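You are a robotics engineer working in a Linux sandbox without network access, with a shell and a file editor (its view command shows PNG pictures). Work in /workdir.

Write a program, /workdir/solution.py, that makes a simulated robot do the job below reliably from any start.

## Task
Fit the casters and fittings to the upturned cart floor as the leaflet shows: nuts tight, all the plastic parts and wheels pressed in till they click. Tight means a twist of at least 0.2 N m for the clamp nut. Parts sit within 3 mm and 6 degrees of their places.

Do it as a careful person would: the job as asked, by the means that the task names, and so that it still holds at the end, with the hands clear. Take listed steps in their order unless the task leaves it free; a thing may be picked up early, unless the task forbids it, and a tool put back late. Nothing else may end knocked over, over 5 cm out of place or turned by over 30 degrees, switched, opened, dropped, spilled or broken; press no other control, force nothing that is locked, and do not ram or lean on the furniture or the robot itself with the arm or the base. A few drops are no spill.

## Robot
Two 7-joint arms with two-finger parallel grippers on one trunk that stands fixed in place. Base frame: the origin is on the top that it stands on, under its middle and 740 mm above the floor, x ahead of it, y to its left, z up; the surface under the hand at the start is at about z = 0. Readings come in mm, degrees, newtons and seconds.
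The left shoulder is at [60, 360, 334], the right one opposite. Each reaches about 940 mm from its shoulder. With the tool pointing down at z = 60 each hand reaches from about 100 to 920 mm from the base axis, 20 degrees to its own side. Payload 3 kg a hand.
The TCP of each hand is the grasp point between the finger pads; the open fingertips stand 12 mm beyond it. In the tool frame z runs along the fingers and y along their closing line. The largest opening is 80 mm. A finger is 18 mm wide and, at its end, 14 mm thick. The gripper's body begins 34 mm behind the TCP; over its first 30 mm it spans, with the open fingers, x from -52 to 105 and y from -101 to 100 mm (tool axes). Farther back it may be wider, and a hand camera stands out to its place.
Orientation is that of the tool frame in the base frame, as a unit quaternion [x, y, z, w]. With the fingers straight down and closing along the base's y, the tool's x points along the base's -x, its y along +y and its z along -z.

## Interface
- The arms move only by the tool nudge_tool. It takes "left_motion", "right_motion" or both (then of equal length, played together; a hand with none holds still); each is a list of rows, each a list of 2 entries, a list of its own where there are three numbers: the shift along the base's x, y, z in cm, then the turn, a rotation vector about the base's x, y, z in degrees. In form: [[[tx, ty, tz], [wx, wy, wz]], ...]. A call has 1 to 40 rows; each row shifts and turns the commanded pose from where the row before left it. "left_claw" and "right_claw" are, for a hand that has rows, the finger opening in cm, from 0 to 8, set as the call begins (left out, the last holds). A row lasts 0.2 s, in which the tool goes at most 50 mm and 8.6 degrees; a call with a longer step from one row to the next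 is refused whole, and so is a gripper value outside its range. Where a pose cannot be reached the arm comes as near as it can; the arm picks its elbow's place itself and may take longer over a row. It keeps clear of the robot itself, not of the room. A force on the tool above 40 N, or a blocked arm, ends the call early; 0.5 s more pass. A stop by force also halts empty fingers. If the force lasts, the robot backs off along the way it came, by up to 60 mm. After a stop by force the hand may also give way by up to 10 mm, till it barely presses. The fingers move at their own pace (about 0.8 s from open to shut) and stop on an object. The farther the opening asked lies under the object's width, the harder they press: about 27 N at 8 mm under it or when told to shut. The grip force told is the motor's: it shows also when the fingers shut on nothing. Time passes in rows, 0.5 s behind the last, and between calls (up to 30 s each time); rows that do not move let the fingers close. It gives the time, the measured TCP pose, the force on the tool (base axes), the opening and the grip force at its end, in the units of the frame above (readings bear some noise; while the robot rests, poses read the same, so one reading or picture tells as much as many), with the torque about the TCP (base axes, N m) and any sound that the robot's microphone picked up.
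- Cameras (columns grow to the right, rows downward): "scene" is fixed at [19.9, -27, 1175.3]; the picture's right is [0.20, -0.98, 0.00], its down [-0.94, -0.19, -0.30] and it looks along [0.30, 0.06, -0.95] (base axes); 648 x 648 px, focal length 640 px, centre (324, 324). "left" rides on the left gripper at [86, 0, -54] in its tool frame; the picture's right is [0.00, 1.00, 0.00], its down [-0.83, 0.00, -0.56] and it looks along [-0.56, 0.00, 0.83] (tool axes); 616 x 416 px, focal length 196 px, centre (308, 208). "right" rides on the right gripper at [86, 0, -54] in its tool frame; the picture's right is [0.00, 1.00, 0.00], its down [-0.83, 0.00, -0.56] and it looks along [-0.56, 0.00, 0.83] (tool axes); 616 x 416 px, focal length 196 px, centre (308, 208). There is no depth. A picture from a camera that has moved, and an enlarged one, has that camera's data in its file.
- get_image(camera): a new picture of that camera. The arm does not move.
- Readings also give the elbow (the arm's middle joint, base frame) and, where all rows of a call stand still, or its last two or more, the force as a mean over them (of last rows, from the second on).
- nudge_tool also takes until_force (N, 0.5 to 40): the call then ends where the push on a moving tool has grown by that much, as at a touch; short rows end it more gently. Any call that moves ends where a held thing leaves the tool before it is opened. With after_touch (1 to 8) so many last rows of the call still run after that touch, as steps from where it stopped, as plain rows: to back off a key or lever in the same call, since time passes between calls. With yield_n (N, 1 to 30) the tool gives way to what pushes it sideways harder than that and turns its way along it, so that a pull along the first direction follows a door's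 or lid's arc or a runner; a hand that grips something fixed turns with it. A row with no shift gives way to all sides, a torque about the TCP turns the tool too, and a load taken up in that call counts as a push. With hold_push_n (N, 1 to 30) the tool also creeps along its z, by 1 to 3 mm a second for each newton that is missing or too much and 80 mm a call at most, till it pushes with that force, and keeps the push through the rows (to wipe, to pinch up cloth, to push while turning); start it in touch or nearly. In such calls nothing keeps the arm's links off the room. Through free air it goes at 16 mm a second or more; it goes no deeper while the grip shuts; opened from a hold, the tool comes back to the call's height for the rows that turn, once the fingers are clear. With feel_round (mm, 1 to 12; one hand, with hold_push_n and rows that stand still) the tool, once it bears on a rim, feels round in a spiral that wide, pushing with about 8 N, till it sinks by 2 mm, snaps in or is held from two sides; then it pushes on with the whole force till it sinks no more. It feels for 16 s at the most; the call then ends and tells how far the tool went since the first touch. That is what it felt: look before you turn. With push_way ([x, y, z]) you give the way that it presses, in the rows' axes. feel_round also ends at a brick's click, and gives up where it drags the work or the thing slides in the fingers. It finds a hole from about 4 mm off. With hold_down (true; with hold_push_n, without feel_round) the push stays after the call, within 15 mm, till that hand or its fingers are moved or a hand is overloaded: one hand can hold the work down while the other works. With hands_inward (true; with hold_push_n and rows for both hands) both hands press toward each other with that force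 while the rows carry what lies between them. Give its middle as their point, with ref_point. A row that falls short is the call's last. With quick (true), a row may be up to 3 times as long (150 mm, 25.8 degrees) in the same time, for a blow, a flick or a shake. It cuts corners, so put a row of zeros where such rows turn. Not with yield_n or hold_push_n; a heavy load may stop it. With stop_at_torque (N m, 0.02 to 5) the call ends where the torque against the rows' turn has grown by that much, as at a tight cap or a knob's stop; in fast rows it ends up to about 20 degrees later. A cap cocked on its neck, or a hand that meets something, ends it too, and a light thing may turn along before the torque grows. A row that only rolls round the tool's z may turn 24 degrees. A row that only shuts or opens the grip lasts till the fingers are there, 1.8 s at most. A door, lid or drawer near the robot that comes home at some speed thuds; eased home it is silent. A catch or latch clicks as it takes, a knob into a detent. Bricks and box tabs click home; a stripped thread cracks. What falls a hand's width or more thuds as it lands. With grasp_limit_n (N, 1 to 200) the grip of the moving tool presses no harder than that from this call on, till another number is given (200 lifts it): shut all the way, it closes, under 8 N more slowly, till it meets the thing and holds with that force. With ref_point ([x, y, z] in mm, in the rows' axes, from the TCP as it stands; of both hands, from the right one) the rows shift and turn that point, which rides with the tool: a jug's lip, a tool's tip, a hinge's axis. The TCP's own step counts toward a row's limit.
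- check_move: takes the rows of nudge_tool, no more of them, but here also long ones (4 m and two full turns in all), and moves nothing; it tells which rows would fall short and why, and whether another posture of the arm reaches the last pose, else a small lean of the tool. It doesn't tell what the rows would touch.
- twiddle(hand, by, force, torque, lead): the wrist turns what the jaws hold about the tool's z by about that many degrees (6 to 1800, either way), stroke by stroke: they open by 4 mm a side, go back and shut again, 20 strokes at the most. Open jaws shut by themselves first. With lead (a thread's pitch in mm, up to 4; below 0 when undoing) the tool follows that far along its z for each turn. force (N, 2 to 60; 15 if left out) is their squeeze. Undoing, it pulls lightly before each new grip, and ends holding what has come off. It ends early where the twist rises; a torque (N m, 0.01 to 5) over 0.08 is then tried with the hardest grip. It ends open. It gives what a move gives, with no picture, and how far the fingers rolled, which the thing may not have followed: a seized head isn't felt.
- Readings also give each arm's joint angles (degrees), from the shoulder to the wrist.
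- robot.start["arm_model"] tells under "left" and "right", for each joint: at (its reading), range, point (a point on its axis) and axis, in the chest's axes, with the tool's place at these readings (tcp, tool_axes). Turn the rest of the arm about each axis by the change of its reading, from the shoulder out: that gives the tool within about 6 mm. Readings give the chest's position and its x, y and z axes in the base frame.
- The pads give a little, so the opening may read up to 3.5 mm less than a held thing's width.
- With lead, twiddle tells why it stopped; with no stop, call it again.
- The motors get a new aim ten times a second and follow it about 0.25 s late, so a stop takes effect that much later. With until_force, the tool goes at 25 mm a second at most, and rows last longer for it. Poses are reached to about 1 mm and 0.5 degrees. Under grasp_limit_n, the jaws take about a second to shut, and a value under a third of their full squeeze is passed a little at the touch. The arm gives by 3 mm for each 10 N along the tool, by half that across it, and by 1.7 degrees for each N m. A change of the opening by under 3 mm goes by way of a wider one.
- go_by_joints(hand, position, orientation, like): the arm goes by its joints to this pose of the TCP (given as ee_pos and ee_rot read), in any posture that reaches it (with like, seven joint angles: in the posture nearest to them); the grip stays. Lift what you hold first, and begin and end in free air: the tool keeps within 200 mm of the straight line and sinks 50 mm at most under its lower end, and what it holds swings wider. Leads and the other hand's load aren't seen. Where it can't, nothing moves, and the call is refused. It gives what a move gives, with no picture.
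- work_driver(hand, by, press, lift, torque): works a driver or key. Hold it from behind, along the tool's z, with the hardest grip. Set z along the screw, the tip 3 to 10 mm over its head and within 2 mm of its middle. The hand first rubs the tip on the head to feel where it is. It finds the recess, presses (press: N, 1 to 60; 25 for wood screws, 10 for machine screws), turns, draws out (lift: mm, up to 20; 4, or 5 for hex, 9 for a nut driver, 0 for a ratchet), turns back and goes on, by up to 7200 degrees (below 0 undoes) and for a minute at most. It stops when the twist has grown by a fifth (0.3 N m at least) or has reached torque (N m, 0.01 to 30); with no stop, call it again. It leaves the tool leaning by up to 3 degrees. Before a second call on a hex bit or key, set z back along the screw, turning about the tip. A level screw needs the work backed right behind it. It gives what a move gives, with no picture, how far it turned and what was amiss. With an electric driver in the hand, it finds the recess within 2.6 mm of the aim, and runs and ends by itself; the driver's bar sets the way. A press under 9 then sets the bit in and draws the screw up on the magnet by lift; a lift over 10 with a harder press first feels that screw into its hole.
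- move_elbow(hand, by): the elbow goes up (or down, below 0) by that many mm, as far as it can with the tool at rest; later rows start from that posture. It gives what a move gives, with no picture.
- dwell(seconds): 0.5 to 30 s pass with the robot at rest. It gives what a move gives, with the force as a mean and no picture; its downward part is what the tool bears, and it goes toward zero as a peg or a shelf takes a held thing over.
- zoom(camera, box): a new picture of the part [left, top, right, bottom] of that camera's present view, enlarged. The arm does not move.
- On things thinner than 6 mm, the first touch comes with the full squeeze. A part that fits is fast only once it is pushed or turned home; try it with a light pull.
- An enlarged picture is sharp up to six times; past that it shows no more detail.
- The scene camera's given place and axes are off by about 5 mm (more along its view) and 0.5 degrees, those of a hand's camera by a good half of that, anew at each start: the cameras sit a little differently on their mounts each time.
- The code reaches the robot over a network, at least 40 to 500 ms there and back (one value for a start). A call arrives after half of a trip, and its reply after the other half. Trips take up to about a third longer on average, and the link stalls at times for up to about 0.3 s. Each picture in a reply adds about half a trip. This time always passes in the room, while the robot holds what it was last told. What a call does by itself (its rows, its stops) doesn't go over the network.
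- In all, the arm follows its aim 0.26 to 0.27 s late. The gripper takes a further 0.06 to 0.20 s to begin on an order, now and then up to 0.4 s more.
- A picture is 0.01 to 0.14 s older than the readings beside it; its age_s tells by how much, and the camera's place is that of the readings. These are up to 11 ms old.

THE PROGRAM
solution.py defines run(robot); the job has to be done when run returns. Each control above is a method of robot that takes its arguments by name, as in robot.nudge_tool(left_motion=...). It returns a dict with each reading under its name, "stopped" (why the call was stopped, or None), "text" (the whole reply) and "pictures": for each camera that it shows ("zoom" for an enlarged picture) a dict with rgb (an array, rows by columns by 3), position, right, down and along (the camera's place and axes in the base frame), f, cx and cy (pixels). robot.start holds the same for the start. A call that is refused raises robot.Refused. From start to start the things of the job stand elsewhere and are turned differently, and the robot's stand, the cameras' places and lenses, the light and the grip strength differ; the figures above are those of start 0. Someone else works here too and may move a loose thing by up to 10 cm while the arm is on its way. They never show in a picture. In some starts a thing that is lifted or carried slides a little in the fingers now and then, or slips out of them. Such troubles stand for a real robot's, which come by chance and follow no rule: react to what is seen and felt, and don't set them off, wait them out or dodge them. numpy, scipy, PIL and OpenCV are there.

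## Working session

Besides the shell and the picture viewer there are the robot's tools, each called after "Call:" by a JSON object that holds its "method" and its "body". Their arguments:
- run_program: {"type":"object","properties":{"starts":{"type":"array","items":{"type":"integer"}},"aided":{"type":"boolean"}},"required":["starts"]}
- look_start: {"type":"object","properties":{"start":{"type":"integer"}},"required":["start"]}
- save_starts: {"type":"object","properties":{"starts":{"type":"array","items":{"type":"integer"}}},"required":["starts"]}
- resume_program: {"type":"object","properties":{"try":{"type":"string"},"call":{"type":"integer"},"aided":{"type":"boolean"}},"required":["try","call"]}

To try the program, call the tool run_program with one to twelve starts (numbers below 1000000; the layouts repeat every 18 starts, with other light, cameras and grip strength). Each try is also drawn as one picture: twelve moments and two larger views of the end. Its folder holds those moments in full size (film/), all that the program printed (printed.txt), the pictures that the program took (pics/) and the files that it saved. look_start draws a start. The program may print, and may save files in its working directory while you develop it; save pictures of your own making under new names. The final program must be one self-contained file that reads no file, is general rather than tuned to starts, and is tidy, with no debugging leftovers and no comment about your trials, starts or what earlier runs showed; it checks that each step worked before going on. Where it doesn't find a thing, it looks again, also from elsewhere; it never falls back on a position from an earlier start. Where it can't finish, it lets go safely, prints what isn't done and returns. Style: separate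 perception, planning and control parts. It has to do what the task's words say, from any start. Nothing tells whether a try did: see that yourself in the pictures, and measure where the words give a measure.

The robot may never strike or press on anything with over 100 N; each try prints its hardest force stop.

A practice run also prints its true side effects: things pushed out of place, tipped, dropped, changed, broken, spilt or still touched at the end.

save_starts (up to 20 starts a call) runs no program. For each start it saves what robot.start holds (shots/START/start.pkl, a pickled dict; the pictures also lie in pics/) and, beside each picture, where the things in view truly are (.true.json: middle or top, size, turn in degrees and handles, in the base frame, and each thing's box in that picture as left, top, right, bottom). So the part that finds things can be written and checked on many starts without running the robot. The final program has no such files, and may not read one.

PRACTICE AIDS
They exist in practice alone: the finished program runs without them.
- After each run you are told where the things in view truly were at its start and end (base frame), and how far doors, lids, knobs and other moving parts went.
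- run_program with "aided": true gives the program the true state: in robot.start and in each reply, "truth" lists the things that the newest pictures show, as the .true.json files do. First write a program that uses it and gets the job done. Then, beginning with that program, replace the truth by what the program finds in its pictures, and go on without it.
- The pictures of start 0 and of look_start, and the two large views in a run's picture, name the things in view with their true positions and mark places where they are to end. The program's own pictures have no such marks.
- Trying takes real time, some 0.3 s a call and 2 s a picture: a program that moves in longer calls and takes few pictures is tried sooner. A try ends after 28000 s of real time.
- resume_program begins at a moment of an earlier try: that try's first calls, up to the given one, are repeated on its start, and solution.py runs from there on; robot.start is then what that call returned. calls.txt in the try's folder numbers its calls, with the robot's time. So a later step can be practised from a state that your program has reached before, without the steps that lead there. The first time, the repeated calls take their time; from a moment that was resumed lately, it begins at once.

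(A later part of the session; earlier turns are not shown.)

```bash
cd /workdir && cat src/30_planning.py
```

```text
# ======================================================================================================
# Planning
# ======================================================================================================

FINGER_POINTS, BODY_POINTS = surface(FINGER, 3.5), surface(HAND_BODY, 12)
PITCHES = (0, 10, -10, 20, -20, 30, -30, 40, -35, 50, 60, 70)
TALLEST_PART = 50.0
FITS = ((6.0, 4, 0), (3.5, 2, 5), (2.0, 1, 16))      # the play of each finger, the margin round it, the cost


def finger_points(opening, shut_to=None):
    """Points on both fingers, also where they sweep as they shut."""
    points = FINGER_POINTS + [0, opening / 2, 0]
    if shut_to is not None:
        points = np.r_[points, FINGER_POINTS[FINGER_POINTS[:, 1] < 1] + [0, shut_to / 2, 0]]
    return np.r_[points, points * [1, -1, 1]]


def between(start, end, shift_step, turn_step):
    """Evenly spaced poses after start, up to end."""
    step = step_between(start, end)
    count = max(1, int(np.ceil(max(norm(step[:3]) / shift_step, norm(step[3:]) / turn_step))))
    return [moved(start, step * (number + 1) / count) for number in range(count)]


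def traced(poses, shift_step, turn_step):
    return np.array([poses[0]] + [pose for start, end in zip(poses, poses[1:]) for pose in between(start, end, shift_step, turn_step)])


def thinned(poses):
    """As few of the poses as rows of full length allow."""
    steps = np.array([step_between(start, end) for start, end in zip(poses, poses[1:])])
    stride = max(1, int(1 / max(norm(steps[:, :3], axis=1).max() / 45, norm(steps[:, 3:], axis=1).max() / 8, 1e-3)))
    return poses[:0:-stride][::-1]


class Room:
    """A map of heights. What is clear of it can also come and go straight from above."""
    CORNER, SIZE = (-150, -950), (1100, 1900)

    def __init__(self, solids):
        triangles = np.concatenate(solids)
        heights = np.zeros(self.SIZE, np.float32)
        corners = ((triangles[..., :2] - self.CORNER)[..., ::-1] * 8).round().astype(np.int32)
        tops = triangles[..., 2].max(axis=1)
        for index in np.argsort(tops):
            cv2.fillConvexPoly(heights, corners[index], float(tops[index]), shift=3)
        self._maps = {0: heights}

    def heights(self, points, margin):
        """The highest thing within a margin of each point."""
        if margin not in self._maps:
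            square = round(0.41 * margin)
            self._maps[margin] = cv2.dilate(cv2.dilate(self._maps[0], np.ones((2 * square + 1,) * 2)),
                                            cv2.getStructuringElement(cv2.MORPH_CROSS, (3, 3)), iterations=margin - square)
        rows, columns = ((points[..., axis] + (0.5 - self.CORNER[axis])).astype(np.int32) for axis in (0, 1))
        return self._maps[margin].take(rows * self.SIZE[1] + columns, mode="clip")

    def clear(self, poses, points, margin, headroom):
        """Which of the poses keep all the points, given in the pose's frame, clear."""
        free = np.ones(len(poses), bool)
        poses, points = poses[:, :3].astype(np.float32), np.c_[points, np.ones(len(points))].astype(np.float32)
        for sample in (points[::32], points[::6], points):
            left = np.flatnonzero(free)
            for index in np.array_split(left, 1 + len(left) * len(sample) // 50000):
                world = (poses[index] @ sample.T).swapaxes(1, 2)
                free[index] = np.all(world[..., 2] > self.heights(world, margin) + headroom, axis=1)
        return free


ROBOT_ROOM = Room([lathe([(radius, 1500), (0, 1500)], x, y) for x, y, radius in ((60, 360, 103.5), (60, -360, 103.5), (0, 0, 35.5))])


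class Arm:
    """The kinematics of one arm. A posture is a row of seven joint angles."""
    EASY = np.array([0.0, 10.0, 0.0, 118.0, 0.0, 52.0, 0.0])

    def __init__(self, start, hand):
        model = start["arm_model"][hand]
        chest = frame(start["chest axes"], start["chest position"])
        self.at, (self.low, self.high) = np.array(model["at"]), np.array(model["range"], float).T
        self.axes, self.pivots = np.array(model["axis"]) @ chest[:3, :3].T, apply(chest, model["point"])
        self.tool = chest @ frame(model["tool_axes"], model["tcp"])
        self.twists = np.zeros((7, 4, 4))
        self.twists[:, :3, :3] = np.cross(np.eye(3), self.axes[:, None])
        self.twists[:, :3, 3] = np.cross(self.pivots, self.axes)

    def forward(self, postures):
        """The tool's pose, the joints' axes and the joints' pivots for each posture."""
        angles = np.radians(postures - self.at).T[..., None, None]
        twists = self.twists[:, None]
        links = np.stack(list(itertools.accumulate(np.eye(4) + np.sin(angles) * twists + (1 - np.cos(angles)) * twists @ twists,
                                                   np.matmul)), axis=1)
        lines = links[..., :3, :3] @ np.stack([self.axes, self.pivots], axis=2)
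        return links[:, -1] @ self.tool, lines[..., 0], lines[..., 1] + links[..., :3, 3]

    def solve(self, poses, seeds=None):
        """Postures with the elbow up that reach the poses, and the room (degrees) that each has to the nearest limit."""
        if seeds is None:
            seeds = np.tile(self.EASY, (len(poses), 1))
            bearing = heading((poses[:, :3, 3] - 200 * poses[:, :3, 2] - self.pivots[0]).T)
            seeds[:, 0] = bearing * np.sign(self.axes[0, 2])
            seeds[:, 6] = (heading(poses[:, :3, 1].T) - 90 - bearing) * np.sign(self.axes[6, 2])
        postures, middle = np.array(seeds, float), (self.low + self.high) / 2
        for _ in range(20):
            postures[:, :6] = np.clip(postures[:, :6], self.low[:6], self.high[:6])
            tools, axes, pivots = self.forward(postures)
            miss = np.c_[(poses - tools)[:, :3, 3] / 300, np.cross(tools[:, :3, :3], poses[:, :3, :3], axis=1).sum(axis=2) / 2][..., None]
            jacobian = np.concatenate([np.cross(axes, tools[:, None, :3, 3] - pivots) / 300, axes], axis=2).swapaxes(1, 2)
            drift = np.radians(middle - postures)[..., None] * np.array([0, 0, 0.3, 0, 0.05, 0, 0])[:, None]
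            step = drift + jacobian.swapaxes(1, 2) @ np.linalg.solve(jacobian @ jacobian.swapaxes(1, 2) + 1e-3 * np.eye(6),
                                                                     miss - jacobian @ drift)
            postures += np.degrees(step[..., 0] / np.maximum(1, np.abs(step).max(axis=1) / 0.35))
        postures[:, 6] = (postures[:, 6] - middle[6] + 180) % 360 + middle[6] - 180
        slack = np.minimum(postures - self.low, self.high - postures).min(axis=1)
        return postures, np.where(norm(miss[..., 0], axis=1) < 0.01, slack, -1)

    def clear(self, room, postures):
        """Which of the postures keep the forearm and the wrist clear."""
        tools, _, pivots = self.forward(postures)
        points = np.concatenate([np.linspace(pivots[:, 3], pivots[:, 5], 5, axis=1), apply(tools, [WRIST])], axis=1)
        return np.all(points[..., 2] > room.heights(points, 75) + 70, axis=1)


def grips_on(thing, holds):
    """The tool poses that take a thing by the holds, and what each costs for being shallow or off balance."""
    poses, costs = [np.zeros((0, 4, 4))], [np.zeros(0)]
    balance = apply(thing.pose, thing.kind.balance)
    for hold, side in itertools.product(holds, (1, -1)):
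        axis = side * thing.pose[:3, :3] @ hold.axis
        if abs(axis[2]) > 0.25:
            continue
        patch, down = apply(thing.pose, hold.patch), unit(axis * axis[2] - UP)
        for pitch in PITCHES:
            tool = frame([np.cross(axis, down), axis, down], patch.mean(axis=0)) @ turn(y=pitch)
            local = apply(inv(tool), patch)
            sideways = np.arange(-5, 6) * 4.0
            offsets = np.array([(x, 0, local[:, 2].min() + depth - FINGER_TIP) for depth in np.arange(3, 22, 1.5)
                                for x in sideways[np.abs(sideways) < np.abs(local[:, 0]).max() + 4.5]])
            x, _, z = np.moveaxis(local - offsets[:, None], -1, 0)
            touched = (np.abs(x) < PAD_HALF_WIDTH - 1) & (z > PAD_ROOT) & (z < FINGER_TIP - 0.4)
            count = np.maximum(touched.sum(axis=1), 1)
            contact = touched @ patch / count[:, None]
            good = count >= 0.24 * count.max()
            cost = (hold.cost + 5 * (count.max() / count - 1) + 0.5 * np.abs((touched * x).sum(axis=1) / count)
                    + 0.25 * norm((contact - balance)[:, :2], axis=1) + 0.02 * np.abs(offsets[:, 0]))
            tools = np.tile(tool, (len(offsets), 1, 1))
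            tools[:, :3, 3] = apply(tool, offsets)
            poses.append(tools[good])
            costs.append(cost[good])
    return np.concatenate(poses), np.concatenate(costs)


def pinches_on(thing):
    """(width, tool poses, costs) of grips across the whole of a part, in whatever way it lies."""
    balance, grips = apply(thing.pose, thing.kind.balance), {}
    points = apply(thing.pose, surface(thing.kind.shape.triangles, 1.5))
    points = points[norm(points - balance, axis=1) < 70]
    for yaw, pitch in itertools.product(range(0, 360, 10), (0, 20, -20, 40)):
        tool = tool_pose(balance, yaw, pitch)
        local = apply(inv(tool), points)
        for x, depth in itertools.product((0, -6, 6, -12, 12, -24, 24, -36, 36), (5, 8, 11, 14, 17)):
            around = local[np.abs(local[:, 0] - x) < PAD_HALF_WIDTH + 1]
            slab = around[np.abs(around[:, 0] - x) < PAD_HALF_WIDTH - 1]
            if len(slab) < 20:
                continue
            tip = slab[:, 2].min() + depth
            pinched = slab[slab[:, 2] < tip]
            low, high = pinched[:, 1].min(), pinched[:, 1].max()
            one, other = pinched[pinched[:, 1] < low + 0.8][:, ::2], pinched[pinched[:, 1] > high - 0.8][:, ::2]
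            offset = np.maximum(np.maximum(one.min(axis=0) - other.max(axis=0), other.min(axis=0) - one.max(axis=0)), 0)
            skew = np.degrees(np.arctan2(norm(offset), high - low))
            flare = np.ptp(around[around[:, 2] < tip + 2, 1]) - (high - low)
            if skew < 35 and flare < 3 and 1 < high - low < 68:
                pose = tool @ shift(x, (low + high) / 2, tip - FINGER_TIP)
                cost = 0.6 * skew + 5 * flare + 60 / depth + 0.25 * norm((apply(pose, (0, 0, 8)) - balance)[:2])
                grips.setdefault(2 * np.ceil((high - low) / 2), []).append((pose, cost))
    return [(width, *map(np.array, zip(*found))) for width, found in grips.items()]


def lean_of(poses):
    return np.degrees(np.arccos(np.clip(-poses[..., 2, 2], -1, 1)))


@dataclass
class Goal:
    """The poses at which a part may be let go, with what each costs."""
    poses: np.ndarray
    costs: np.ndarray
    lean: float = 75.0                               # the most that the hand may lean there
    exact: bool = False                              # rules out the rough holds
    anyhow: bool = False                             # any grip will do, as it doesn't matter how the part comes to lie


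@dataclass
class Transfer:
    """How a part is taken from where it lies to a target."""
    cost: float
    hand: str
    grip: np.ndarray                                 # the tool in the part's frame
    width: float
    play: float                                      # of each finger as the part is taken
    way_out: list                                    # where the part goes, in its own frame, before it can be lifted
    target: np.ndarray
    release_play: float
    anyhow: bool


class Planner:
    def __init__(self, start):
        self.arms = {hand: Arm(start, hand) for hand in HANDS}
        self.region = np.ones(PLAN.shape[:2], bool)
        self.surroundings = []
        self.shunned = []                            # (hand, pose) that turned out not to work
        self._postures, self._room = {}, (None, None)

    def set_table(self, region):
        """Takes note of the table, of the wall behind it and of the tables beside it, whose things are not looked at."""
        (_, right), (back, left) = PLAN[region].min(axis=0), PLAN[region].max(axis=0)
        self.region = region
        self.surroundings = [box((back + 20, 940), (-940, 940), (0, 900)),
                             box((0, 940), (left + 50, 940), (0, 125)), box((0, 940), (-940, right - 50), (0, 125))]

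    def room(self, things):
        key = [(thing.kind, thing.pose.tobytes()) for thing in things]
        if key != self._room[0]:
            self._room = key, Room(self.surroundings + [thing.triangles for thing in things])
        return self._room[1]

    def reach_cost(self, hand, room, poses):
        """What it costs the arm to reach each pose from above; infinite where it can't."""
        if not len(poses):
            return np.zeros(0)
        keys = np.c_[poses[:, :3, 1:3].reshape(-1, 6) * 20, poses[:, :3, 3] / 25].round().astype(int)
        arm, keys = self.arms[hand], [(hand, key.tobytes()) for key in keys]
        new = {key: pose for key, pose in zip(keys, poses) if key not in self._postures}
        if new:
            postures, slack = arm.solve(np.array(list(new.values())))
            slack = np.minimum(slack, arm.solve(shift(z=70) @ np.array(list(new.values())), postures)[1])
            self._postures.update(zip(new, np.c_[postures, slack]))
        solved = np.array([self._postures[key] for key in keys])
        postures, slack = solved[:, :7], solved[:, 7]
        costs = np.where((slack > 4) & arm.clear(room, postures),
                         0.02 * np.maximum(30 - slack, 0) ** 2 + 0.02 * np.abs(postures[:, [0, 2, 4]]).sum(axis=1), np.inf)
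        to_other_arm = norm(apply(poses, [WRIST])[:, 0, :2] - self.arms[HANDS[hand == "left"]].pivots[0, :2], axis=1)
        costs += np.where(to_other_arm > 220, 0.15 * np.maximum(350 - to_other_arm, 0), np.inf)
        for other in [pose for name, pose in self.shunned if name == hand]:
            costs[(norm(rotation_of(poses @ inv(other)), axis=1) < 18) & (norm((poses - other)[:, :2, 3], axis=1) < 40)] += 40
        return costs

    @staticmethod
    def body_clear(room, poses):
        free = room.clear(poses, BODY_POINTS, 7, 4)
        free[free] = ROBOT_ROOM.clear(poses[free], BODY_POINTS, 0, 0)
        return free

    def fit_cost(self, room, poses, width):
        """What it costs the hand to fit in at each pose, and the play that its fingers can have there."""
        costs, plays = np.full(len(poses), np.inf), np.zeros(len(poses))
        index = np.arange(len(poses))
        for number, (play, margin, cost) in enumerate(FITS[::-1]):
            index = index[room.clear(poses[index], finger_points(width + 2 * play, width), margin, 0.7 + margin / 2)]
            if number == 0:
                index = index[self.body_clear(room, poses[index])]
            costs[index], plays[index] = cost + 0.15 * lean_of(poses[index]), play
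        return costs, plays

    def ways_out(self, thing, others):
        """The ways (lists of poses) by which a part can come from under the floor; one empty way if it lies free."""
        floor = next(other for other in others if other.kind is FLOOR)
        plate, points = Room([floor.triangles]), surface(thing.kind.shape.triangles, 4)
        if thing.middle[2] > FLOOR_TOP + 5 or plate.clear(thing.pose[None], points, 1, -3)[0]:
            return [[]]
        below = Room([other.triangles for other in others if other.triangles[..., 2].min() < FLOOR_UNDERSIDE])
        ways = [[shift(*(length * direction)) @ thing.pose] for length in (6, 12, 20, 30, 45, 60, 80, 110, 150)
                for direction in circle(1, 0)]
        hole = floor.pose[:3, 3]
        for side in (1, -1) if norm((thing.middle - hole)[:2]) < HOLE_RADIUS else ():
            reach = thing.kind.shape.corners[:, 1].max()
            end = shift(*(hole - thing.middle)[:2]) @ thing.pose @ shift(y=-side * (reach + 8))
            way = [shift(z=angle / 30) @ end @ turn(x=side * angle) @ shift(y=side * reach) for angle in range(0, 41, 8)]
            ends = apply(way[-1], [(0, -reach, 1), (0, reach, 1)])
            ways.append(way + [shift(*(hole - ends.mean(axis=0))[:2]) @ way[-1]])

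        def passes(way):
            world = apply(traced([thing.pose] + way, 4, 4), points)
            under = (world[..., 2] < FLOOR_UNDERSIDE + 0.5) | (world[..., 2] > plate.heights(world, 0) - 1)
            bumps = np.sum(~under | (world[..., 2] < below.heights(world, 1) - 2), axis=1)
            return bumps[-1] == 0 and bumps.max() <= bumps[0]
        ends_free = plate.clear(np.array([way[-1] for way in ways]), points, 3, -3)
        return list(itertools.islice((way for way, free in zip(ways, ends_free) if free and passes(way)), 4)) or [[]]

    def transfer(self, thing, others, goal, favoured=None, limit=np.inf):
        """The cheapest Transfer of a part to a goal, if there is one that costs less than the limit."""
        room, itself = self.room(others), Room([thing.triangles])
        ways, best = self.ways_out(thing, others), None
        holds = [hold for hold in thing.kind.holds if not (hold.rough and goal.exact)]
        grips = [(width, *grips_on(thing, [hold for hold in holds if hold.width == width]))
                 for width in sorted({hold.width for hold in holds})]
        for width, picks, costs in grips + (pinches_on(thing) if goal.anyhow else []):
            least = costs + 0.15 * lean_of(picks)
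            for chunk in np.array_split(np.argsort(least), 1 + len(costs) // 500):
                if not len(chunk) or least[chunk[0]] > limit - 3:
                    break
                chunk = chunk[itself.clear(picks[chunk], finger_points(width + 12, width + 7), 1, 1)
                              & itself.clear(picks[chunk], BODY_POINTS, 7, 3)]
                for plan in self._pair(thing, room, picks[chunk], costs[chunk], width, ways, goal):
                    plan.cost += 3 * (plan.hand != favoured)
                    if plan.cost < limit:
                        best, limit = plan, plan.cost
        return best

    def _pair(self, thing, room, picks, costs, width, ways, goal):
        """For each hand, the best combination of one of the picks with one of the goal's poses."""
        fit, plays = self.fit_cost(room, picks, width)
        grips, way_numbers = inv(thing.pose) @ picks, np.full(len(picks), -1)
        for number, way in enumerate(ways):
            index = np.flatnonzero(np.isfinite(fit) & (way_numbers < 0))
            for pose in traced([thing.pose] + way, 6, 6)[1:]:
                tools = pose @ grips[index]
                index = index[room.clear(tools, finger_points(width), 2, 0.7) & self.body_clear(room, tools)]
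            way_numbers[index] = number
        for hand in HANDS:
            index = np.flatnonzero(way_numbers >= 0)
            pick_costs = costs[index] + fit[index] + 2 * way_numbers[index] + self.reach_cost(hand, room, picks[index])
            index, pick_costs = index[np.isfinite(pick_costs)], pick_costs[np.isfinite(pick_costs)]
            places = (goal.poses @ grips[index, None]).reshape(-1, 4, 4)
            totals = (pick_costs[:, None] + goal.costs).ravel()
            usable = np.flatnonzero((lean_of(places) < goal.lean) & (np.abs(places[:, 2, 1]) < 0.3))
            place_costs, release_plays = self.fit_cost(room, places[usable], width)
            place_costs[np.isfinite(place_costs)] += self.reach_cost(hand, room, places[usable][np.isfinite(place_costs)])
            if np.isfinite(place_costs).any():
                best = np.argmin(totals[usable] + place_costs)
                pick, target = index[usable[best] // len(goal.poses)], goal.poses[usable[best] % len(goal.poses)]
                yield Transfer(totals[usable[best]] + place_costs[best], hand, grips[pick], width, plays[pick],
                               [inv(thing.pose) @ pose for pose in ways[way_numbers[pick]]], target, release_plays[best], goal.anyhow)

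    def resting_places(self, thing, others, rest, away_from=None):
        """Poses with the tilt of rest, on the roomiest parts of the table near a part."""
        room, kind = self.room(others), thing.kind
        spare = ndimage.distance_transform_edt(self.region & (room.heights(PLAN, 2) < 1)) * PLAN_STEP
        worth = (np.minimum(spare, 110) - 0.03 * norm(PLAN - thing.middle[:2], axis=2)
                 - 0.3 * np.maximum(np.abs(PLAN[..., 0] - 450) - 130, 0))
        if away_from is not None:
            worth[norm(PLAN - away_from[:2], axis=2) < 250] = -np.inf
        poses = []
        for _ in range(6):
            spot = PLAN[np.unravel_index(worth.argmax(), worth.shape)]
            worth[norm(PLAN - spot, axis=2) < 70] = -np.inf
            poses += [shift(*spot) @ turn(z=yaw) @ kind.grounded(rest) for yaw in range(0, kind.period(rest), 45)]
        return np.array(poses)[room.clear(np.array(poses), kind.shape.skin, 15, -1)]

    @staticmethod
    def set_down(kind, places):
        """The goal of leaving a part at one of the places. On its side it may be let go aslant and drop flat."""
        poses, costs = [], []
        for number, place in enumerate(places):
            for yaw, slant in itertools.product((0, 15, -15), (0, 22, -22)) if kind.lie(place) else [(0, 0)]:
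                pose = moved(place @ turn(x=slant), np.r_[0, 0, 0, 0, 0, yaw])
                pose[2, 3] -= apply(pose, kind.shape.corners)[:, 2].min()
                poses += list(pose @ kind.likes)
                costs += [0.3 * number + 0.3 * abs(slant)] * len(kind.likes)
        return Goal(np.reshape(poses, (-1, 4, 4)), np.array(costs))

    def next_move(self, thing, others, goal, favoured=None):
        """(Transfer, whether it ends at the goal). Where the direct way is poor or shut, it leads to a stopover."""
        kind, goals = thing.kind, [goal]
        plan = self.transfer(thing, others, goal, favoured)
        if plan and plan.cost < 42:
            return plan, True
        limit, direct = plan.cost - 10 if plan else np.inf, plan
        for rest in kind.rests[:3:2] if kind.lie(thing.pose) else kind.rests[:1]:
            good = list(itertools.islice((place for place in self.resting_places(thing, others, rest) if any(
                self.transfer(Thing(kind, place), others, each, limit=min(limit, 42)) for each in goals)), 4))
            if good:
                goals.append(self.set_down(kind, good))
                plan = self.transfer(thing, others, goals[-1], favoured, limit + 10)
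                if plan:
                    return plan, False
        return direct, True

    def dump(self, thing, others, away_from=None):
        """The goal of leaving a part on the table with the tilt that it has."""
        places = self.resting_places(thing, others, thing.pose, away_from)
        poses = (places[:, None] @ thing.kind.likes[::3] if thing.kind.period(thing.pose) == 15 else places).reshape(-1, 4, 4)
        return Goal(poses, np.linspace(0, 6, len(poses)), anyhow=True)

    def move_aside(self, thing, others, away_from=None, favoured=None):
        """A Transfer that takes a part out of the way, or None."""
        for lie in [] if thing.askew else sorted({0, thing.kind.lie(thing.pose)}):
            places = self.resting_places(thing, others, thing.kind.rests[lie], away_from)
            plan = self.transfer(thing, others, self.set_down(thing.kind, places), favoured, 70)
            if plan:
                return plan
        return self.transfer(thing, others, self.dump(thing, others, away_from), favoured)

    def put_down(self, hand, thing, others, tool, width):
        """Tool poses at which a hand can leave the part that it holds on the table, the best first."""
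        room, goal = self.room(others), self.dump(thing, others)
        tools = goal.poses @ inv(thing.pose) @ tool
        costs = goal.costs + self.fit_cost(room, shift(z=8) @ tools, width)[0] + self.reach_cost(hand, room, tools)
        return [tools[index] for index in np.argsort(costs)[:3] if np.isfinite(costs[index])]

    def blockers(self, thing, others, goal):
        """The loose parts that have to go before a part can be moved on."""
        def possible(gone):
            return self.next_move(thing, [other for other in others if other not in gone], goal)[0]
        distances = {other: min(norm(other.middle - place) for place in (thing.middle, goal.poses[0, :3, 3]))
                     - other.kind.shape.radius for other in others if other.kind in PARTS and not other.fitted}
        gone = sorted((other for other in distances if distances[other] < 150), key=distances.get)
        if not possible(gone):
            return []
        for other in gone[::-1]:
            if possible([each for each in gone if each is not other]):
                gone.remove(other)
        return gone

    def fits(self, things, pose, width):
        """Whether there is just room for a hand that holds something of that width."""
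        room = self.room(things)
        return room.clear(pose[None], finger_points(width + 2), 0, 0)[0] and room.clear(pose[None], BODY_POINTS, 3, 2)[0]

    def stance(self, things, poses, costs, opening, margin, favoured, hands=HANDS):
        """(hand, pose) for the cheapest of the poses that an empty hand can take."""
        room = self.room(things)
        free = room.clear(poses, finger_points(opening), margin, margin / 2) & self.body_clear(room, poses)
        totals = np.array([costs[free] + self.reach_cost(hand, room, poses[free]) + 5 * (hand != favoured) for hand in hands])
        if not np.isfinite(totals).any():
            raise Trouble("there is no room for the hand")
        hand, best = np.unravel_index(totals.argmin(), totals.shape)
        return hands[hand], poses[free][best]

    def routes(self, hand, things, posture, start, goal, points):
        """Ways over everything from above start to above goal, the lowest first.

        They lie between the straight line and the arc that the tool makes when all the joints turn evenly.
        """
        arm, room = self.arms[hand], self.room(things)
        points, seeds = np.r_[points, BODY_POINTS], np.array([posture, arm.solve(goal[None])[0][0]])
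        for level, straightness in itertools.product((0, 70, 85, 100, 115, 135, 170, 220, 280, 350, 420), (0.7, 0.3, 0)):
            ends = np.array([shift(z=max(level - pose[2, 3], 0)) @ pose for pose in (start, goal)])
            postures = np.linspace(*arm.solve(ends, seeds)[0], 25)
            poses = arm.forward(postures)[0]
            poses[:, :3, 3] += (np.linspace(*ends[:, :3, 3], 25) - poses[:, :3, 3]) * [straightness, straightness, 1]
            poses[[0, -1]] = ends
            high = norm(ends[0, :2, 3] - ends[1, :2, 3]) < 40 or apply(poses, points)[..., 2].min() > TALLEST_PART + 5
            if high and room.clear(poses, points, 12, 10).all():
                postures, slack = arm.solve(poses, postures)
                if slack[1:].min() > 0 and arm.clear(room, postures).all():
                    yield poses
```

```bash
cd /workdir && cat src/40_control.py
```

```text
# ======================================================================================================
# Control
# ======================================================================================================

STILL = [[0.0, 0.0, 0.0], [0.0, 0.0, 0.0]]


class Link:
    """The robot, with its newest readings and the sounds heard since they were last cleared."""

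    def __init__(self, robot):
        self.robot, self.readings, self.heard = robot, robot.start, ""

    @property
    def clicked(self):
        return "snap" in self.heard or "click" in self.heard

    def call(self, control, **arguments):
        try:
            reply = getattr(self.robot, control)(**arguments)
        except self.robot.Refused as refusal:
            raise Trouble(f"{control} was refused: {refusal}") from refusal
        if "left_ee_pos" in reply:
            self.readings = reply
            self.heard += reply.get("heard") or ""
        return reply


def rows_along(poses):
    steps = (step_between(start, end) for start, end in zip(poses, poses[1:]))
    return [[(step[:3] / 10).tolist(), step[3:].tolist()] for step in steps]


class Hand:
    """One arm with its gripper and its camera."""

    def __init__(self, link, name):
        self.link, self.name, self.mount = link, name, Mount()
        self.lens = link.robot.start["pictures"][name]

    def read(self, what):
        return np.array(self.link.readings[f"{self.name}_{what}"], float)

    @property
    def pose(self):
        return frame(Rotation.from_quat(self.read("ee_rot")).as_matrix().T, self.read("ee_pos"))

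    @property
    def opening(self):
        return float(self.read("gripper_width"))

    @property
    def yaw(self):
        return heading(self.pose[:3, 1]) - 90

    def play(self, rows, opening=None, **options):
        """Plays the rows; gives the reason if they were stopped."""
        if opening is not None:
            options[f"{self.name}_claw"] = float(np.clip(opening, 0, 80)) / 10
        for first in range(0, len(rows), 40):
            stopped = self.link.call("nudge_tool", **{f"{self.name}_motion": rows[first:first + 40]}, **options)["stopped"]
            if stopped:
                return re.split(r"[.;:]\s", stopped)[0]
        return None

    def rows_to(self, poses, shift_step=45.0, turn_step=8.0):
        return rows_along(traced([self.pose, *poses], shift_step, turn_step))

    def reaches(self, poses):
        rows = rows_along([self.pose, *poses])
        return "would fall short" not in self.link.call("check_move", **{f"{self.name}_motion": rows})["text"]

    def can_take(self, pose):
        """Whether any posture of the arm reaches a pose."""
        return "no clear posture" not in self.link.call("check_move", **{f"{self.name}_motion": rows_along([self.pose, pose])})["text"]

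    def holds(self, width=None):
        """Whether the fingers are shut on something, of about that width if one is given."""
        return self.opening > 0.8 and self.read("gripper_force") > 5 and (width is None or -6 < self.opening - width < 3)

    def height_over(self, pose):
        return self.pose[2, 3] - pose[2, 3]

    def move(self, *poses, speed=45.0, **options):
        """Goes through the poses; anything that keeps the tool from the last of them is Trouble."""
        for way in (poses, poses[-1:]):
            stopped = self.play(self.rows_to(way, speed), **options)
            miss = step_between(self.pose, poses[-1])
            if stopped or norm(miss[:3]) > 20:
                break
            if norm(miss[:3]) < 5 and norm(miss[3:]) < 3:
                return
        raise Trouble(f"the {self.name} hand didn't get there: {stopped or 'it fell short'}")

    def settle(self, pose, point=(0, 0, 0), tolerance=0.7):
        """Brings a point of the tool's frame to where a pose puts it.

        The arm moves in steps of about a millimetre; a short lift and return takes out a part of a step by chance.
        """
        for _ in range(7):
            twist = step_between(self.pose, pose)[3:]
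            twist[np.abs(twist) < 0.5] = 0
            miss = apply(pose, point) - apply(moved(self.pose, np.r_[0, 0, 0, twist]), point)
            if norm(miss[:2]) < tolerance and abs(miss[2]) < 1.2 and not twist.any():
                break
            step = np.r_[np.round(miss / 1.1), twist]
            lift = shift(z=0 if step.any() else 3)
            self.play(self.rows_to([lift @ self.pose, moved(self.pose, step)], 2, 3))

    def lower(self, pose, force, speed=5.0):
        """Goes toward a pose until it meets something; gives the height that is left."""
        self.play(self.rows_to([pose], speed), until_force=force)
        return self.height_over(pose)

    def push_down(self, force, seconds, **options):
        self.play([STILL] * round(seconds / 0.2), hold_push_n=force, push_way=[0, 0, -1], **options)

    def rub(self, direction, force):
        """Slides 2 mm to and fro while pushing down."""
        rows = [[(0.05 * way * direction).tolist(), STILL[1]] for way in [1] * 4 + [-1] * 8 + [1] * 4]
        self.play(rows, hold_push_n=force, push_way=[0, 0, -1])

    def twist(self, torque):
        """Shuts the fingers and turns them clockwise, a little at a time; gives the highest twist (N m) that they met."""
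        self.grip(0)
        highest = 0.0
        for _ in range(6):
            self.play([[STILL[0], [0.0, 0.0, -1.0]]] * 3 + [STILL] * 2)
            highest = max(highest, self.read("moment")[2])
            if highest >= torque:
                break
        return highest

    def grip(self, opening):
        self.play([STILL], opening)
        return self.opening

    def picture(self):
        return View(self.link.call("get_image", camera=self.name)["pictures"][self.name], self.mount, self.opening)

    def close_up(self, point, radius):
        """An enlarged picture of what lies within a radius of a point."""
        x, y, depth = apply(inv(self.pose @ CAMERA_IN_TOOL), point)
        size = np.array(self.lens["rgb"].shape[1::-1])
        half = size / 2 * np.clip(2 * self.lens["f"] * radius / max(depth, 1) / size[1], 1 / 6, 1)
        middle = np.clip(size / 2 + self.lens["f"] * np.array([x, y]) / max(depth, 1), half, size - half)
        reply = self.link.call("zoom", camera=self.name, box=np.r_[middle - half, middle + half].round().astype(int).tolist())
        return View(reply["pictures"]["zoom"], self.mount, self.opening)


def move_both(hands, poses):
    """Takes both hands straight to their poses at once."""
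    steps = [step_between(hand.pose, pose) for hand, pose in zip(hands, poses)]
    count = int(max(max(norm(step[:3]) / 45, norm(step[3:]) / 8) for step in steps)) + 1
    rows = {f"{hand.name}_motion": [[(step[:3] / 10 / count).tolist(), (step[3:] / count).tolist()]] * count + [STILL] * 2
            for hand, step in zip(hands, steps)}
    stopped = hands[0].link.call("nudge_tool", **rows, left_claw=8, right_claw=8)["stopped"]
    if stopped:
        raise Trouble(f"the hands were stopped: {stopped}")
```

```bash
cd /workdir && head -n 290 src/50_job.py
```

```text
# ======================================================================================================
# The job
# ======================================================================================================

SWEEP = ((380, 450, -170, 250), (560, 450, -170, 290), (560, 150, -490, 290), (380, 150, -490, 250))   # x, left y, right y, z
PARKED = {"left": tool_pose((290, 700, 340), 55), "right": tool_pose((290, -700, 340), -55)}
SURE, SEEN = 0.5, 0.36                               # the quality of a fit that needs no second look, and of one that counts
HOVER = 60.0
NUT_PITCH, NUT_GRIP = 1.0, 26.5                      # the latter is the height of the TCP over the nut's seat
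NUT_TWIST, LEAST_TWIST = 0.3, 0.24                   # N m: what is aimed at, and what will do
MOVES_A_SEAT = 24


@dataclass
class Fitting:
    """How a kind of part goes into its seat. Heights count from the seat."""
    depth: float                                     # the height of the first possible touch
    caught: float                                    # the height under which it is surely on its way in
    clicks: bool = False
    let_go: tuple = (0,)                             # the heights at which the fingers may open
    opening: float = 0.0                             # of the fingers as they press on it
    slant: np.ndarray = field(default_factory=shift)  # how it is held on the way in, so that its own edges guide it


FITTINGS = {RING: Fitting(8, 5, True, opening=78), CATCH: Fitting(10, 6, True), BUSH: Fitting(10, 6.5, True, (3, 5)),
            RAIL: Fitting(20, 14, let_go=(0, 4, 8, 12), opening=16),
            FORK: Fitting(18, 10, opening=16, slant=shift(y=FORK_HOLE) @ turn(x=5) @ shift(y=-FORK_HOLE)),
            NUT: Fitting(15.5, 11, let_go=(7,)), WHEEL: Fitting(33, 7, True)}


def is_entering(thing, seat):
    """Whether a part is in its seat, or well on its way in."""
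    step = step_between(seat, thing.kind.nearest(thing.pose, seat))
    return norm(step[:2]) < 4 and -3 < step[2] < FITTINGS[thing.kind].caught + 1 and norm(step[3:]) < 12


@dataclass
class Load:
    """A part in the fingers."""
    thing: Thing
    plan: Transfer
    in_hand: np.ndarray                              # the part in the tool's frame
    source: np.ndarray                               # the tool's pose where the part came free


class Job:
    def __init__(self, robot):
        self.link, self.planner = Link(robot), Planner(robot.start)
        self.hands = {name: Hand(self.link, name) for name in HANDS}
        self.things, self.floor = [], None
        self.active, self.load = None, None          # the name of the hand at work, and what it holds
        self.astray = None                           # where the part that was handled last is to be looked for

    @property
    def hand(self):
        return self.hands[self.active]

    def others(self, thing):
        return [other for other in self.things if other is not thing]

    def loose(self, kinds=PARTS):
        return [thing for thing in self.things if thing.kind in kinds and not thing.fitted]

    def missing(self, kind):
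        return kind.count - sum(thing.kind is kind for thing in self.things)

    def fitted(self, kind):
        return sum(thing.kind is kind and thing.fitted for thing in self.things)

    # ---------------------------------------------------------------- getting about

    def travel(self, hand, goal, opening=None):
        """Takes a hand, and what it holds, over everything to a pose."""
        points = np.r_[finger_points(hand.opening), finger_points(hand.opening if opening is None else opening)]
        if self.load:
            points = np.r_[points, apply(self.load.in_hand, self.load.thing.kind.shape.skin)]
        for eased in (False, True):
            if eased:
                self.ease(hand)
            routes = self.planner.routes(hand.name, self.things, hand.read("joint angles"), hand.pose, goal, points)
            for poses in itertools.islice(routes, 5):
                if hand.reaches([*poses, goal]):
                    if poses[0, 2, 3] > hand.pose[2, 3] + 2:
                        hand.move(poses[0])
                    hand.move(*thinned(poses), opening=opening)
                    if poses[-1, 2, 3] > goal[2, 3] + 2:
                        hand.move(goal)
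                    return
        self.planner.shunned.append((hand.name, goal))
        raise Trouble(f"the {hand.name} hand finds no way")

    def ease(self, hand):
        """Lifts the hand and brings the arm back into the posture that the planner reckons with."""
        pose = shift(z=max(0, 200 - hand.pose[2, 3])) @ hand.pose
        hand.play(hand.rows_to([pose]))
        posture = self.planner.arms[hand.name].solve(pose[None])[0][0]
        with contextlib.suppress(Trouble):
            self.link.call("go_by_joints", hand=hand.name, position=pose[:3, 3].tolist(),
                           orientation=Rotation.from_matrix(pose[:3, :3]).as_quat().tolist(), like=posture.tolist())

    def use(self, name):
        """The hand of that name, with the other one out of its way."""
        if name != self.active:
            other = HANDS[name == "left"]
            self.travel(self.hands[other], PARKED[other], opening=80)
            self.active = name
        return self.hands[name]

    def reach_for(self, point, yaws, opening, height):
        """Takes an empty hand, pointing down, to a height over a point; gives the tool's pose at the point."""
        poses = np.array([tool_pose(point, yaw) for yaw in yaws])
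        turns = norm(rotation_of(poses @ inv(self.hand.pose)), axis=1)
        name, pose = self.planner.stance(self.things, poses, 0.03 * turns, opening, 2, self.active)
        hand = self.use(name)
        self.travel(hand, shift(z=height + 25) @ pose, opening)
        hand.move(shift(z=height) @ pose, speed=5, until_force=4)
        hand.settle(shift(z=height) @ pose)
        return pose

    # ---------------------------------------------------------------- looking

    def sweep(self, offset=(0, 0, 0)):
        """Pictures of the whole table."""
        hands, views = list(self.hands.values()), []
        stops = [[tool_pose(np.add((x, y, z), offset), 0, 30) for y in ys] for x, *ys, z in SWEEP]
        if self.floor is None:
            move_both(hands, [shift(min(0, 470 - hand.pose[0, 3]), 0, max(0, 290 - hand.pose[2, 3])) @ hand.pose for hand in hands])
        else:
            self.travel(self.use("right"), stops[0][1], opening=80)
            self.travel(hands[0], stops[0][0], opening=80)
        self.active = None
        for poses in stops:
            move_both(hands, poses)
            views += [hand.picture() for hand in hands]
        return views

    def look_at(self, point, distance, radius, yaw=None, pitch=30, names=HANDS):
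        """A picture of a point from about a distance, yaw and pitch."""
        options = list(itertools.product(range(0, 360, 20), (-15, 0, 15, 30, 45, 60), (1, 1.25, 1.6)))
        poses = np.array([tool_pose(point, a, b) @ shift(*-distance * far * CAMERA_IN_TOOL[:3, 2] - CAMERA_IN_TOOL[:3, 3])
                          for a, b, far in options])
        costs = np.array([0.2 * abs(b - pitch) + 15 * far + (0.2 * abs((a - yaw + 180) % 360 - 180) if yaw is not None else 0)
                          for a, b, far in options])
        costs[poses[:, 2, 3] < 75] = np.inf
        name, pose = self.planner.stance(self.things, poses, costs, 80, 15, self.active, names)
        hand = self.use(name)
        self.travel(hand, pose, opening=80)
        hand.play([STILL] * 2)
        return hand.close_up(point, radius)

    def on_bare_table(self, thing):
        """Whether a part has nothing under it or close beside it."""
        room = self.planner.room(self.others(thing))
        return thing.bottom < 2 and room.heights(apply(thing.pose, thing.kind.shape.skin), 4).max() < 1

    def refit(self, views, thing, radius=9):
        """Whether the views show a loose part about where it is believed to be; if so, its pose is brought up to date."""
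        kind = thing.kind
        rests = kind.rests if self.on_bare_table(thing) else [kind.grounded(thing.pose, thing.bottom)]
        quality, pose = Search(views, kind, self.others(thing)).near(thing.middle, radius, rests)
        if quality > SEEN:
            thing.pose = kind.nearest(pose, thing.pose)
        return quality > SEEN

    def examine(self, thing):
        """Like refit, with new pictures. Among other things a part may lie in any way, so it is looked at from three sides."""
        kind, radius = thing.kind, thing.kind.shape.radius + 45
        distance, yaw = max(170, 1.3 * radius), self.hand.yaw if self.active else 0
        if self.on_bare_table(thing):
            return self.refit([self.look_at(thing.middle, distance, radius)], thing, 14)
        views = [self.look_at(thing.middle, distance, radius, side, 5) for side in (yaw, yaw + 115, yaw + 230)]
        seats = [self.floor @ seat for seat in SEATS[kind][self.fitted(kind):][:1]]
        quality, pose = Search(views, kind, self.others(thing)).anyhow(thing.middle, [thing.pose, *seats])
        if quality > SEEN:
            thing.pose = pose
        return quality > SEEN

    def get_bearings(self):
        """Finds the floor and what stands round it, and calibrates both cameras on the floor."""
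        views = []
        for offset in ((0, 0, 0), (-40, 60, 40), (-40, -60, 40)):
            views += self.sweep(offset)
            self.planner.set_table(table_region(views))
            self.things = find_station(views, self.planner.region)
            if not self.missing(FLOOR):
                break
        else:
            raise Trouble("the cart floor is not to be seen")
        floor, close = next(thing.pose for thing in self.things if thing.kind is FLOOR), []
        for name, side in (("right", 1), ("left", -1)):
            for x, yaw, pitch, distance in ((0, 130, 30, 220), (0, 60, 30, 220), (0, -40, 10, 220), (-60, 0, 20, 170)):
                close.append(self.look_at(apply(floor, (x, 0, FLOOR_TOP)), distance, 0.65 * distance, side * yaw, pitch, [name]))
        self.floor = calibrate(close, floor)
        self.things = [Thing(thing.kind, self.floor if thing.kind in FLOOR_PIECES else thing.pose) for thing in self.things]
        for thing in self.things:
            if thing.kind in (BLOCK, STRIPS, LEAFLET, CARTON):
                search = Search(views, thing.kind, self.others(thing))
                thing.pose = search.refine(search.best_views(thing.middle), thing.pose, None, 5)
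        return views

    def take_stock(self, views, places=(), untouched=False):
        """Finds the missing parts in the views; while some are still missing, it looks at the places in turn.

        Parts that nobody has touched yet can be trusted to rest on level ground.
        """
        doubted = []
        for place in [None, *places]:
            if not any(self.missing(kind) for kind in PARTS):
                break
            with contextlib.suppress(Trouble):
                if place is not None:
                    views = views[-11:] + [self.look_at(place, 230, 230)]
                for kind in PARTS:
                    for quality, thing in find_parts(views, self.things, kind, self.missing(kind), self.planner.region):
                        if not self.missing(kind) or any(other.kind is kind and norm(other.middle - thing.middle) < 12 for other in doubted):
                            continue
                        doubted.append(Thing(kind, thing.pose))
                        if quality > SURE and (untouched or self.on_bare_table(thing)) or self.examine(thing):
                            self.things.append(thing)

    def survey(self, views, untouched=False):
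        """Finds the missing parts, wherever they are on the table."""
        ys = PLAN[self.planner.region][:, 1]
        places = [np.r_[x, y, 0] for x in (130, 660, 400) for y in np.linspace(ys.min() + 110, ys.max() - 110, 4)]
        self.take_stock(views, places, untouched)

    def forget_moved(self, views):
        """Forgets the loose parts that the views show to be gone."""
        for thing in self.loose():
            plain = [view for view in views if view.shows(thing.middle, self.others(thing))]
            if plain and not self.refit(plain, thing):
                self.things.remove(thing)

    def look_anew(self, place):
        """Finds out how things lie round a place where something went wrong."""
        self.things = [thing for thing in self.things if thing not in self.loose() or norm((thing.middle - place)[:2]) > 15]
        yaw = self.hand.yaw
        views = [self.look_at(np.r_[place[:2], 15], 240, 190, side, 20) for side in (yaw, yaw + 120)]
        self.forget_moved(views)
        self.take_stock(views)

    # ---------------------------------------------------------------- handling

    def pick(self, thing, plan):
        """Takes a part and lifts it, unless the plan no longer suits what is seen; tells which."""
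        hand, before = self.use(plan.hand), thing.pose
        for pose in (thing.pose @ plan.grip, plan.target @ plan.grip):
            if not hand.can_take(pose):
                self.planner.shunned.append((hand.name, pose))
                return False
        self.travel(hand, shift(z=HOVER) @ thing.pose @ plan.grip, opening=80)
        hand.play([STILL])
        views = [hand.close_up(thing.middle, thing.kind.shape.radius + 30)]
        self.astray = thing.middle
        if not self.refit(views, thing):
            raise Trouble(f"the {thing.kind.name} is not where it was")
        for other in self.loose():
            if other is not thing and views[0].holds(views[0].project(other.middle), 30):
                search = Search(views, other.kind, self.others(other))
                pose = search.refine(views, other.pose, search.screens(other.middle))
                if search.quality(views, pose, search.screens(other.middle)) > SURE:
                    other.pose = pose
        tool, way_out = thing.pose @ plan.grip, [thing.pose @ pose @ plan.grip for pose in plan.way_out]
        play = self.planner.fit_cost(self.planner.room(self.others(thing)), tool[None], plan.width)[1][0]
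        change = step_between(before, thing.pose)
        if not play or norm(change[3:]) > 12 or norm(change[:3]) > (1.5 if way_out else 12):
            return False
        if not hand.reaches([shift(z=HOVER) @ tool, tool, *way_out]):
            self.planner.shunned.append((hand.name, tool))
            return False
        above = shift(z=np.clip(apply(thing.pose, thing.kind.shape.corners)[:, 2].max() + 22 - tool[2, 3], 12, HOVER)) @ tool
        hand.move(shift(z=HOVER) @ tool, opening=plan.width + 2 * play)
        for pose in (above, tool):
            if hand.lower(pose, 4) > 2.5:
                self.planner.shunned.append((hand.name, tool))
                raise Trouble(f"the fingers met something on the way down to the {thing.kind.name}")
            hand.settle(pose)
        hand.grip(0)
        if not hand.holds(None if plan.anyhow else plan.width):
            hand.grip(plan.width + 2 * play)
            self.planner.shunned.append((hand.name, tool))
            raise Trouble(f"the fingers didn't get hold of the {thing.kind.name}")
        self.things.remove(thing)
        self.load = Load(thing, plan, inv(plan.grip), [tool, *way_out][-1])
        if way_out:
            hand.move(*way_out, speed=5, until_force=12)
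        self.lift()
        return True
```

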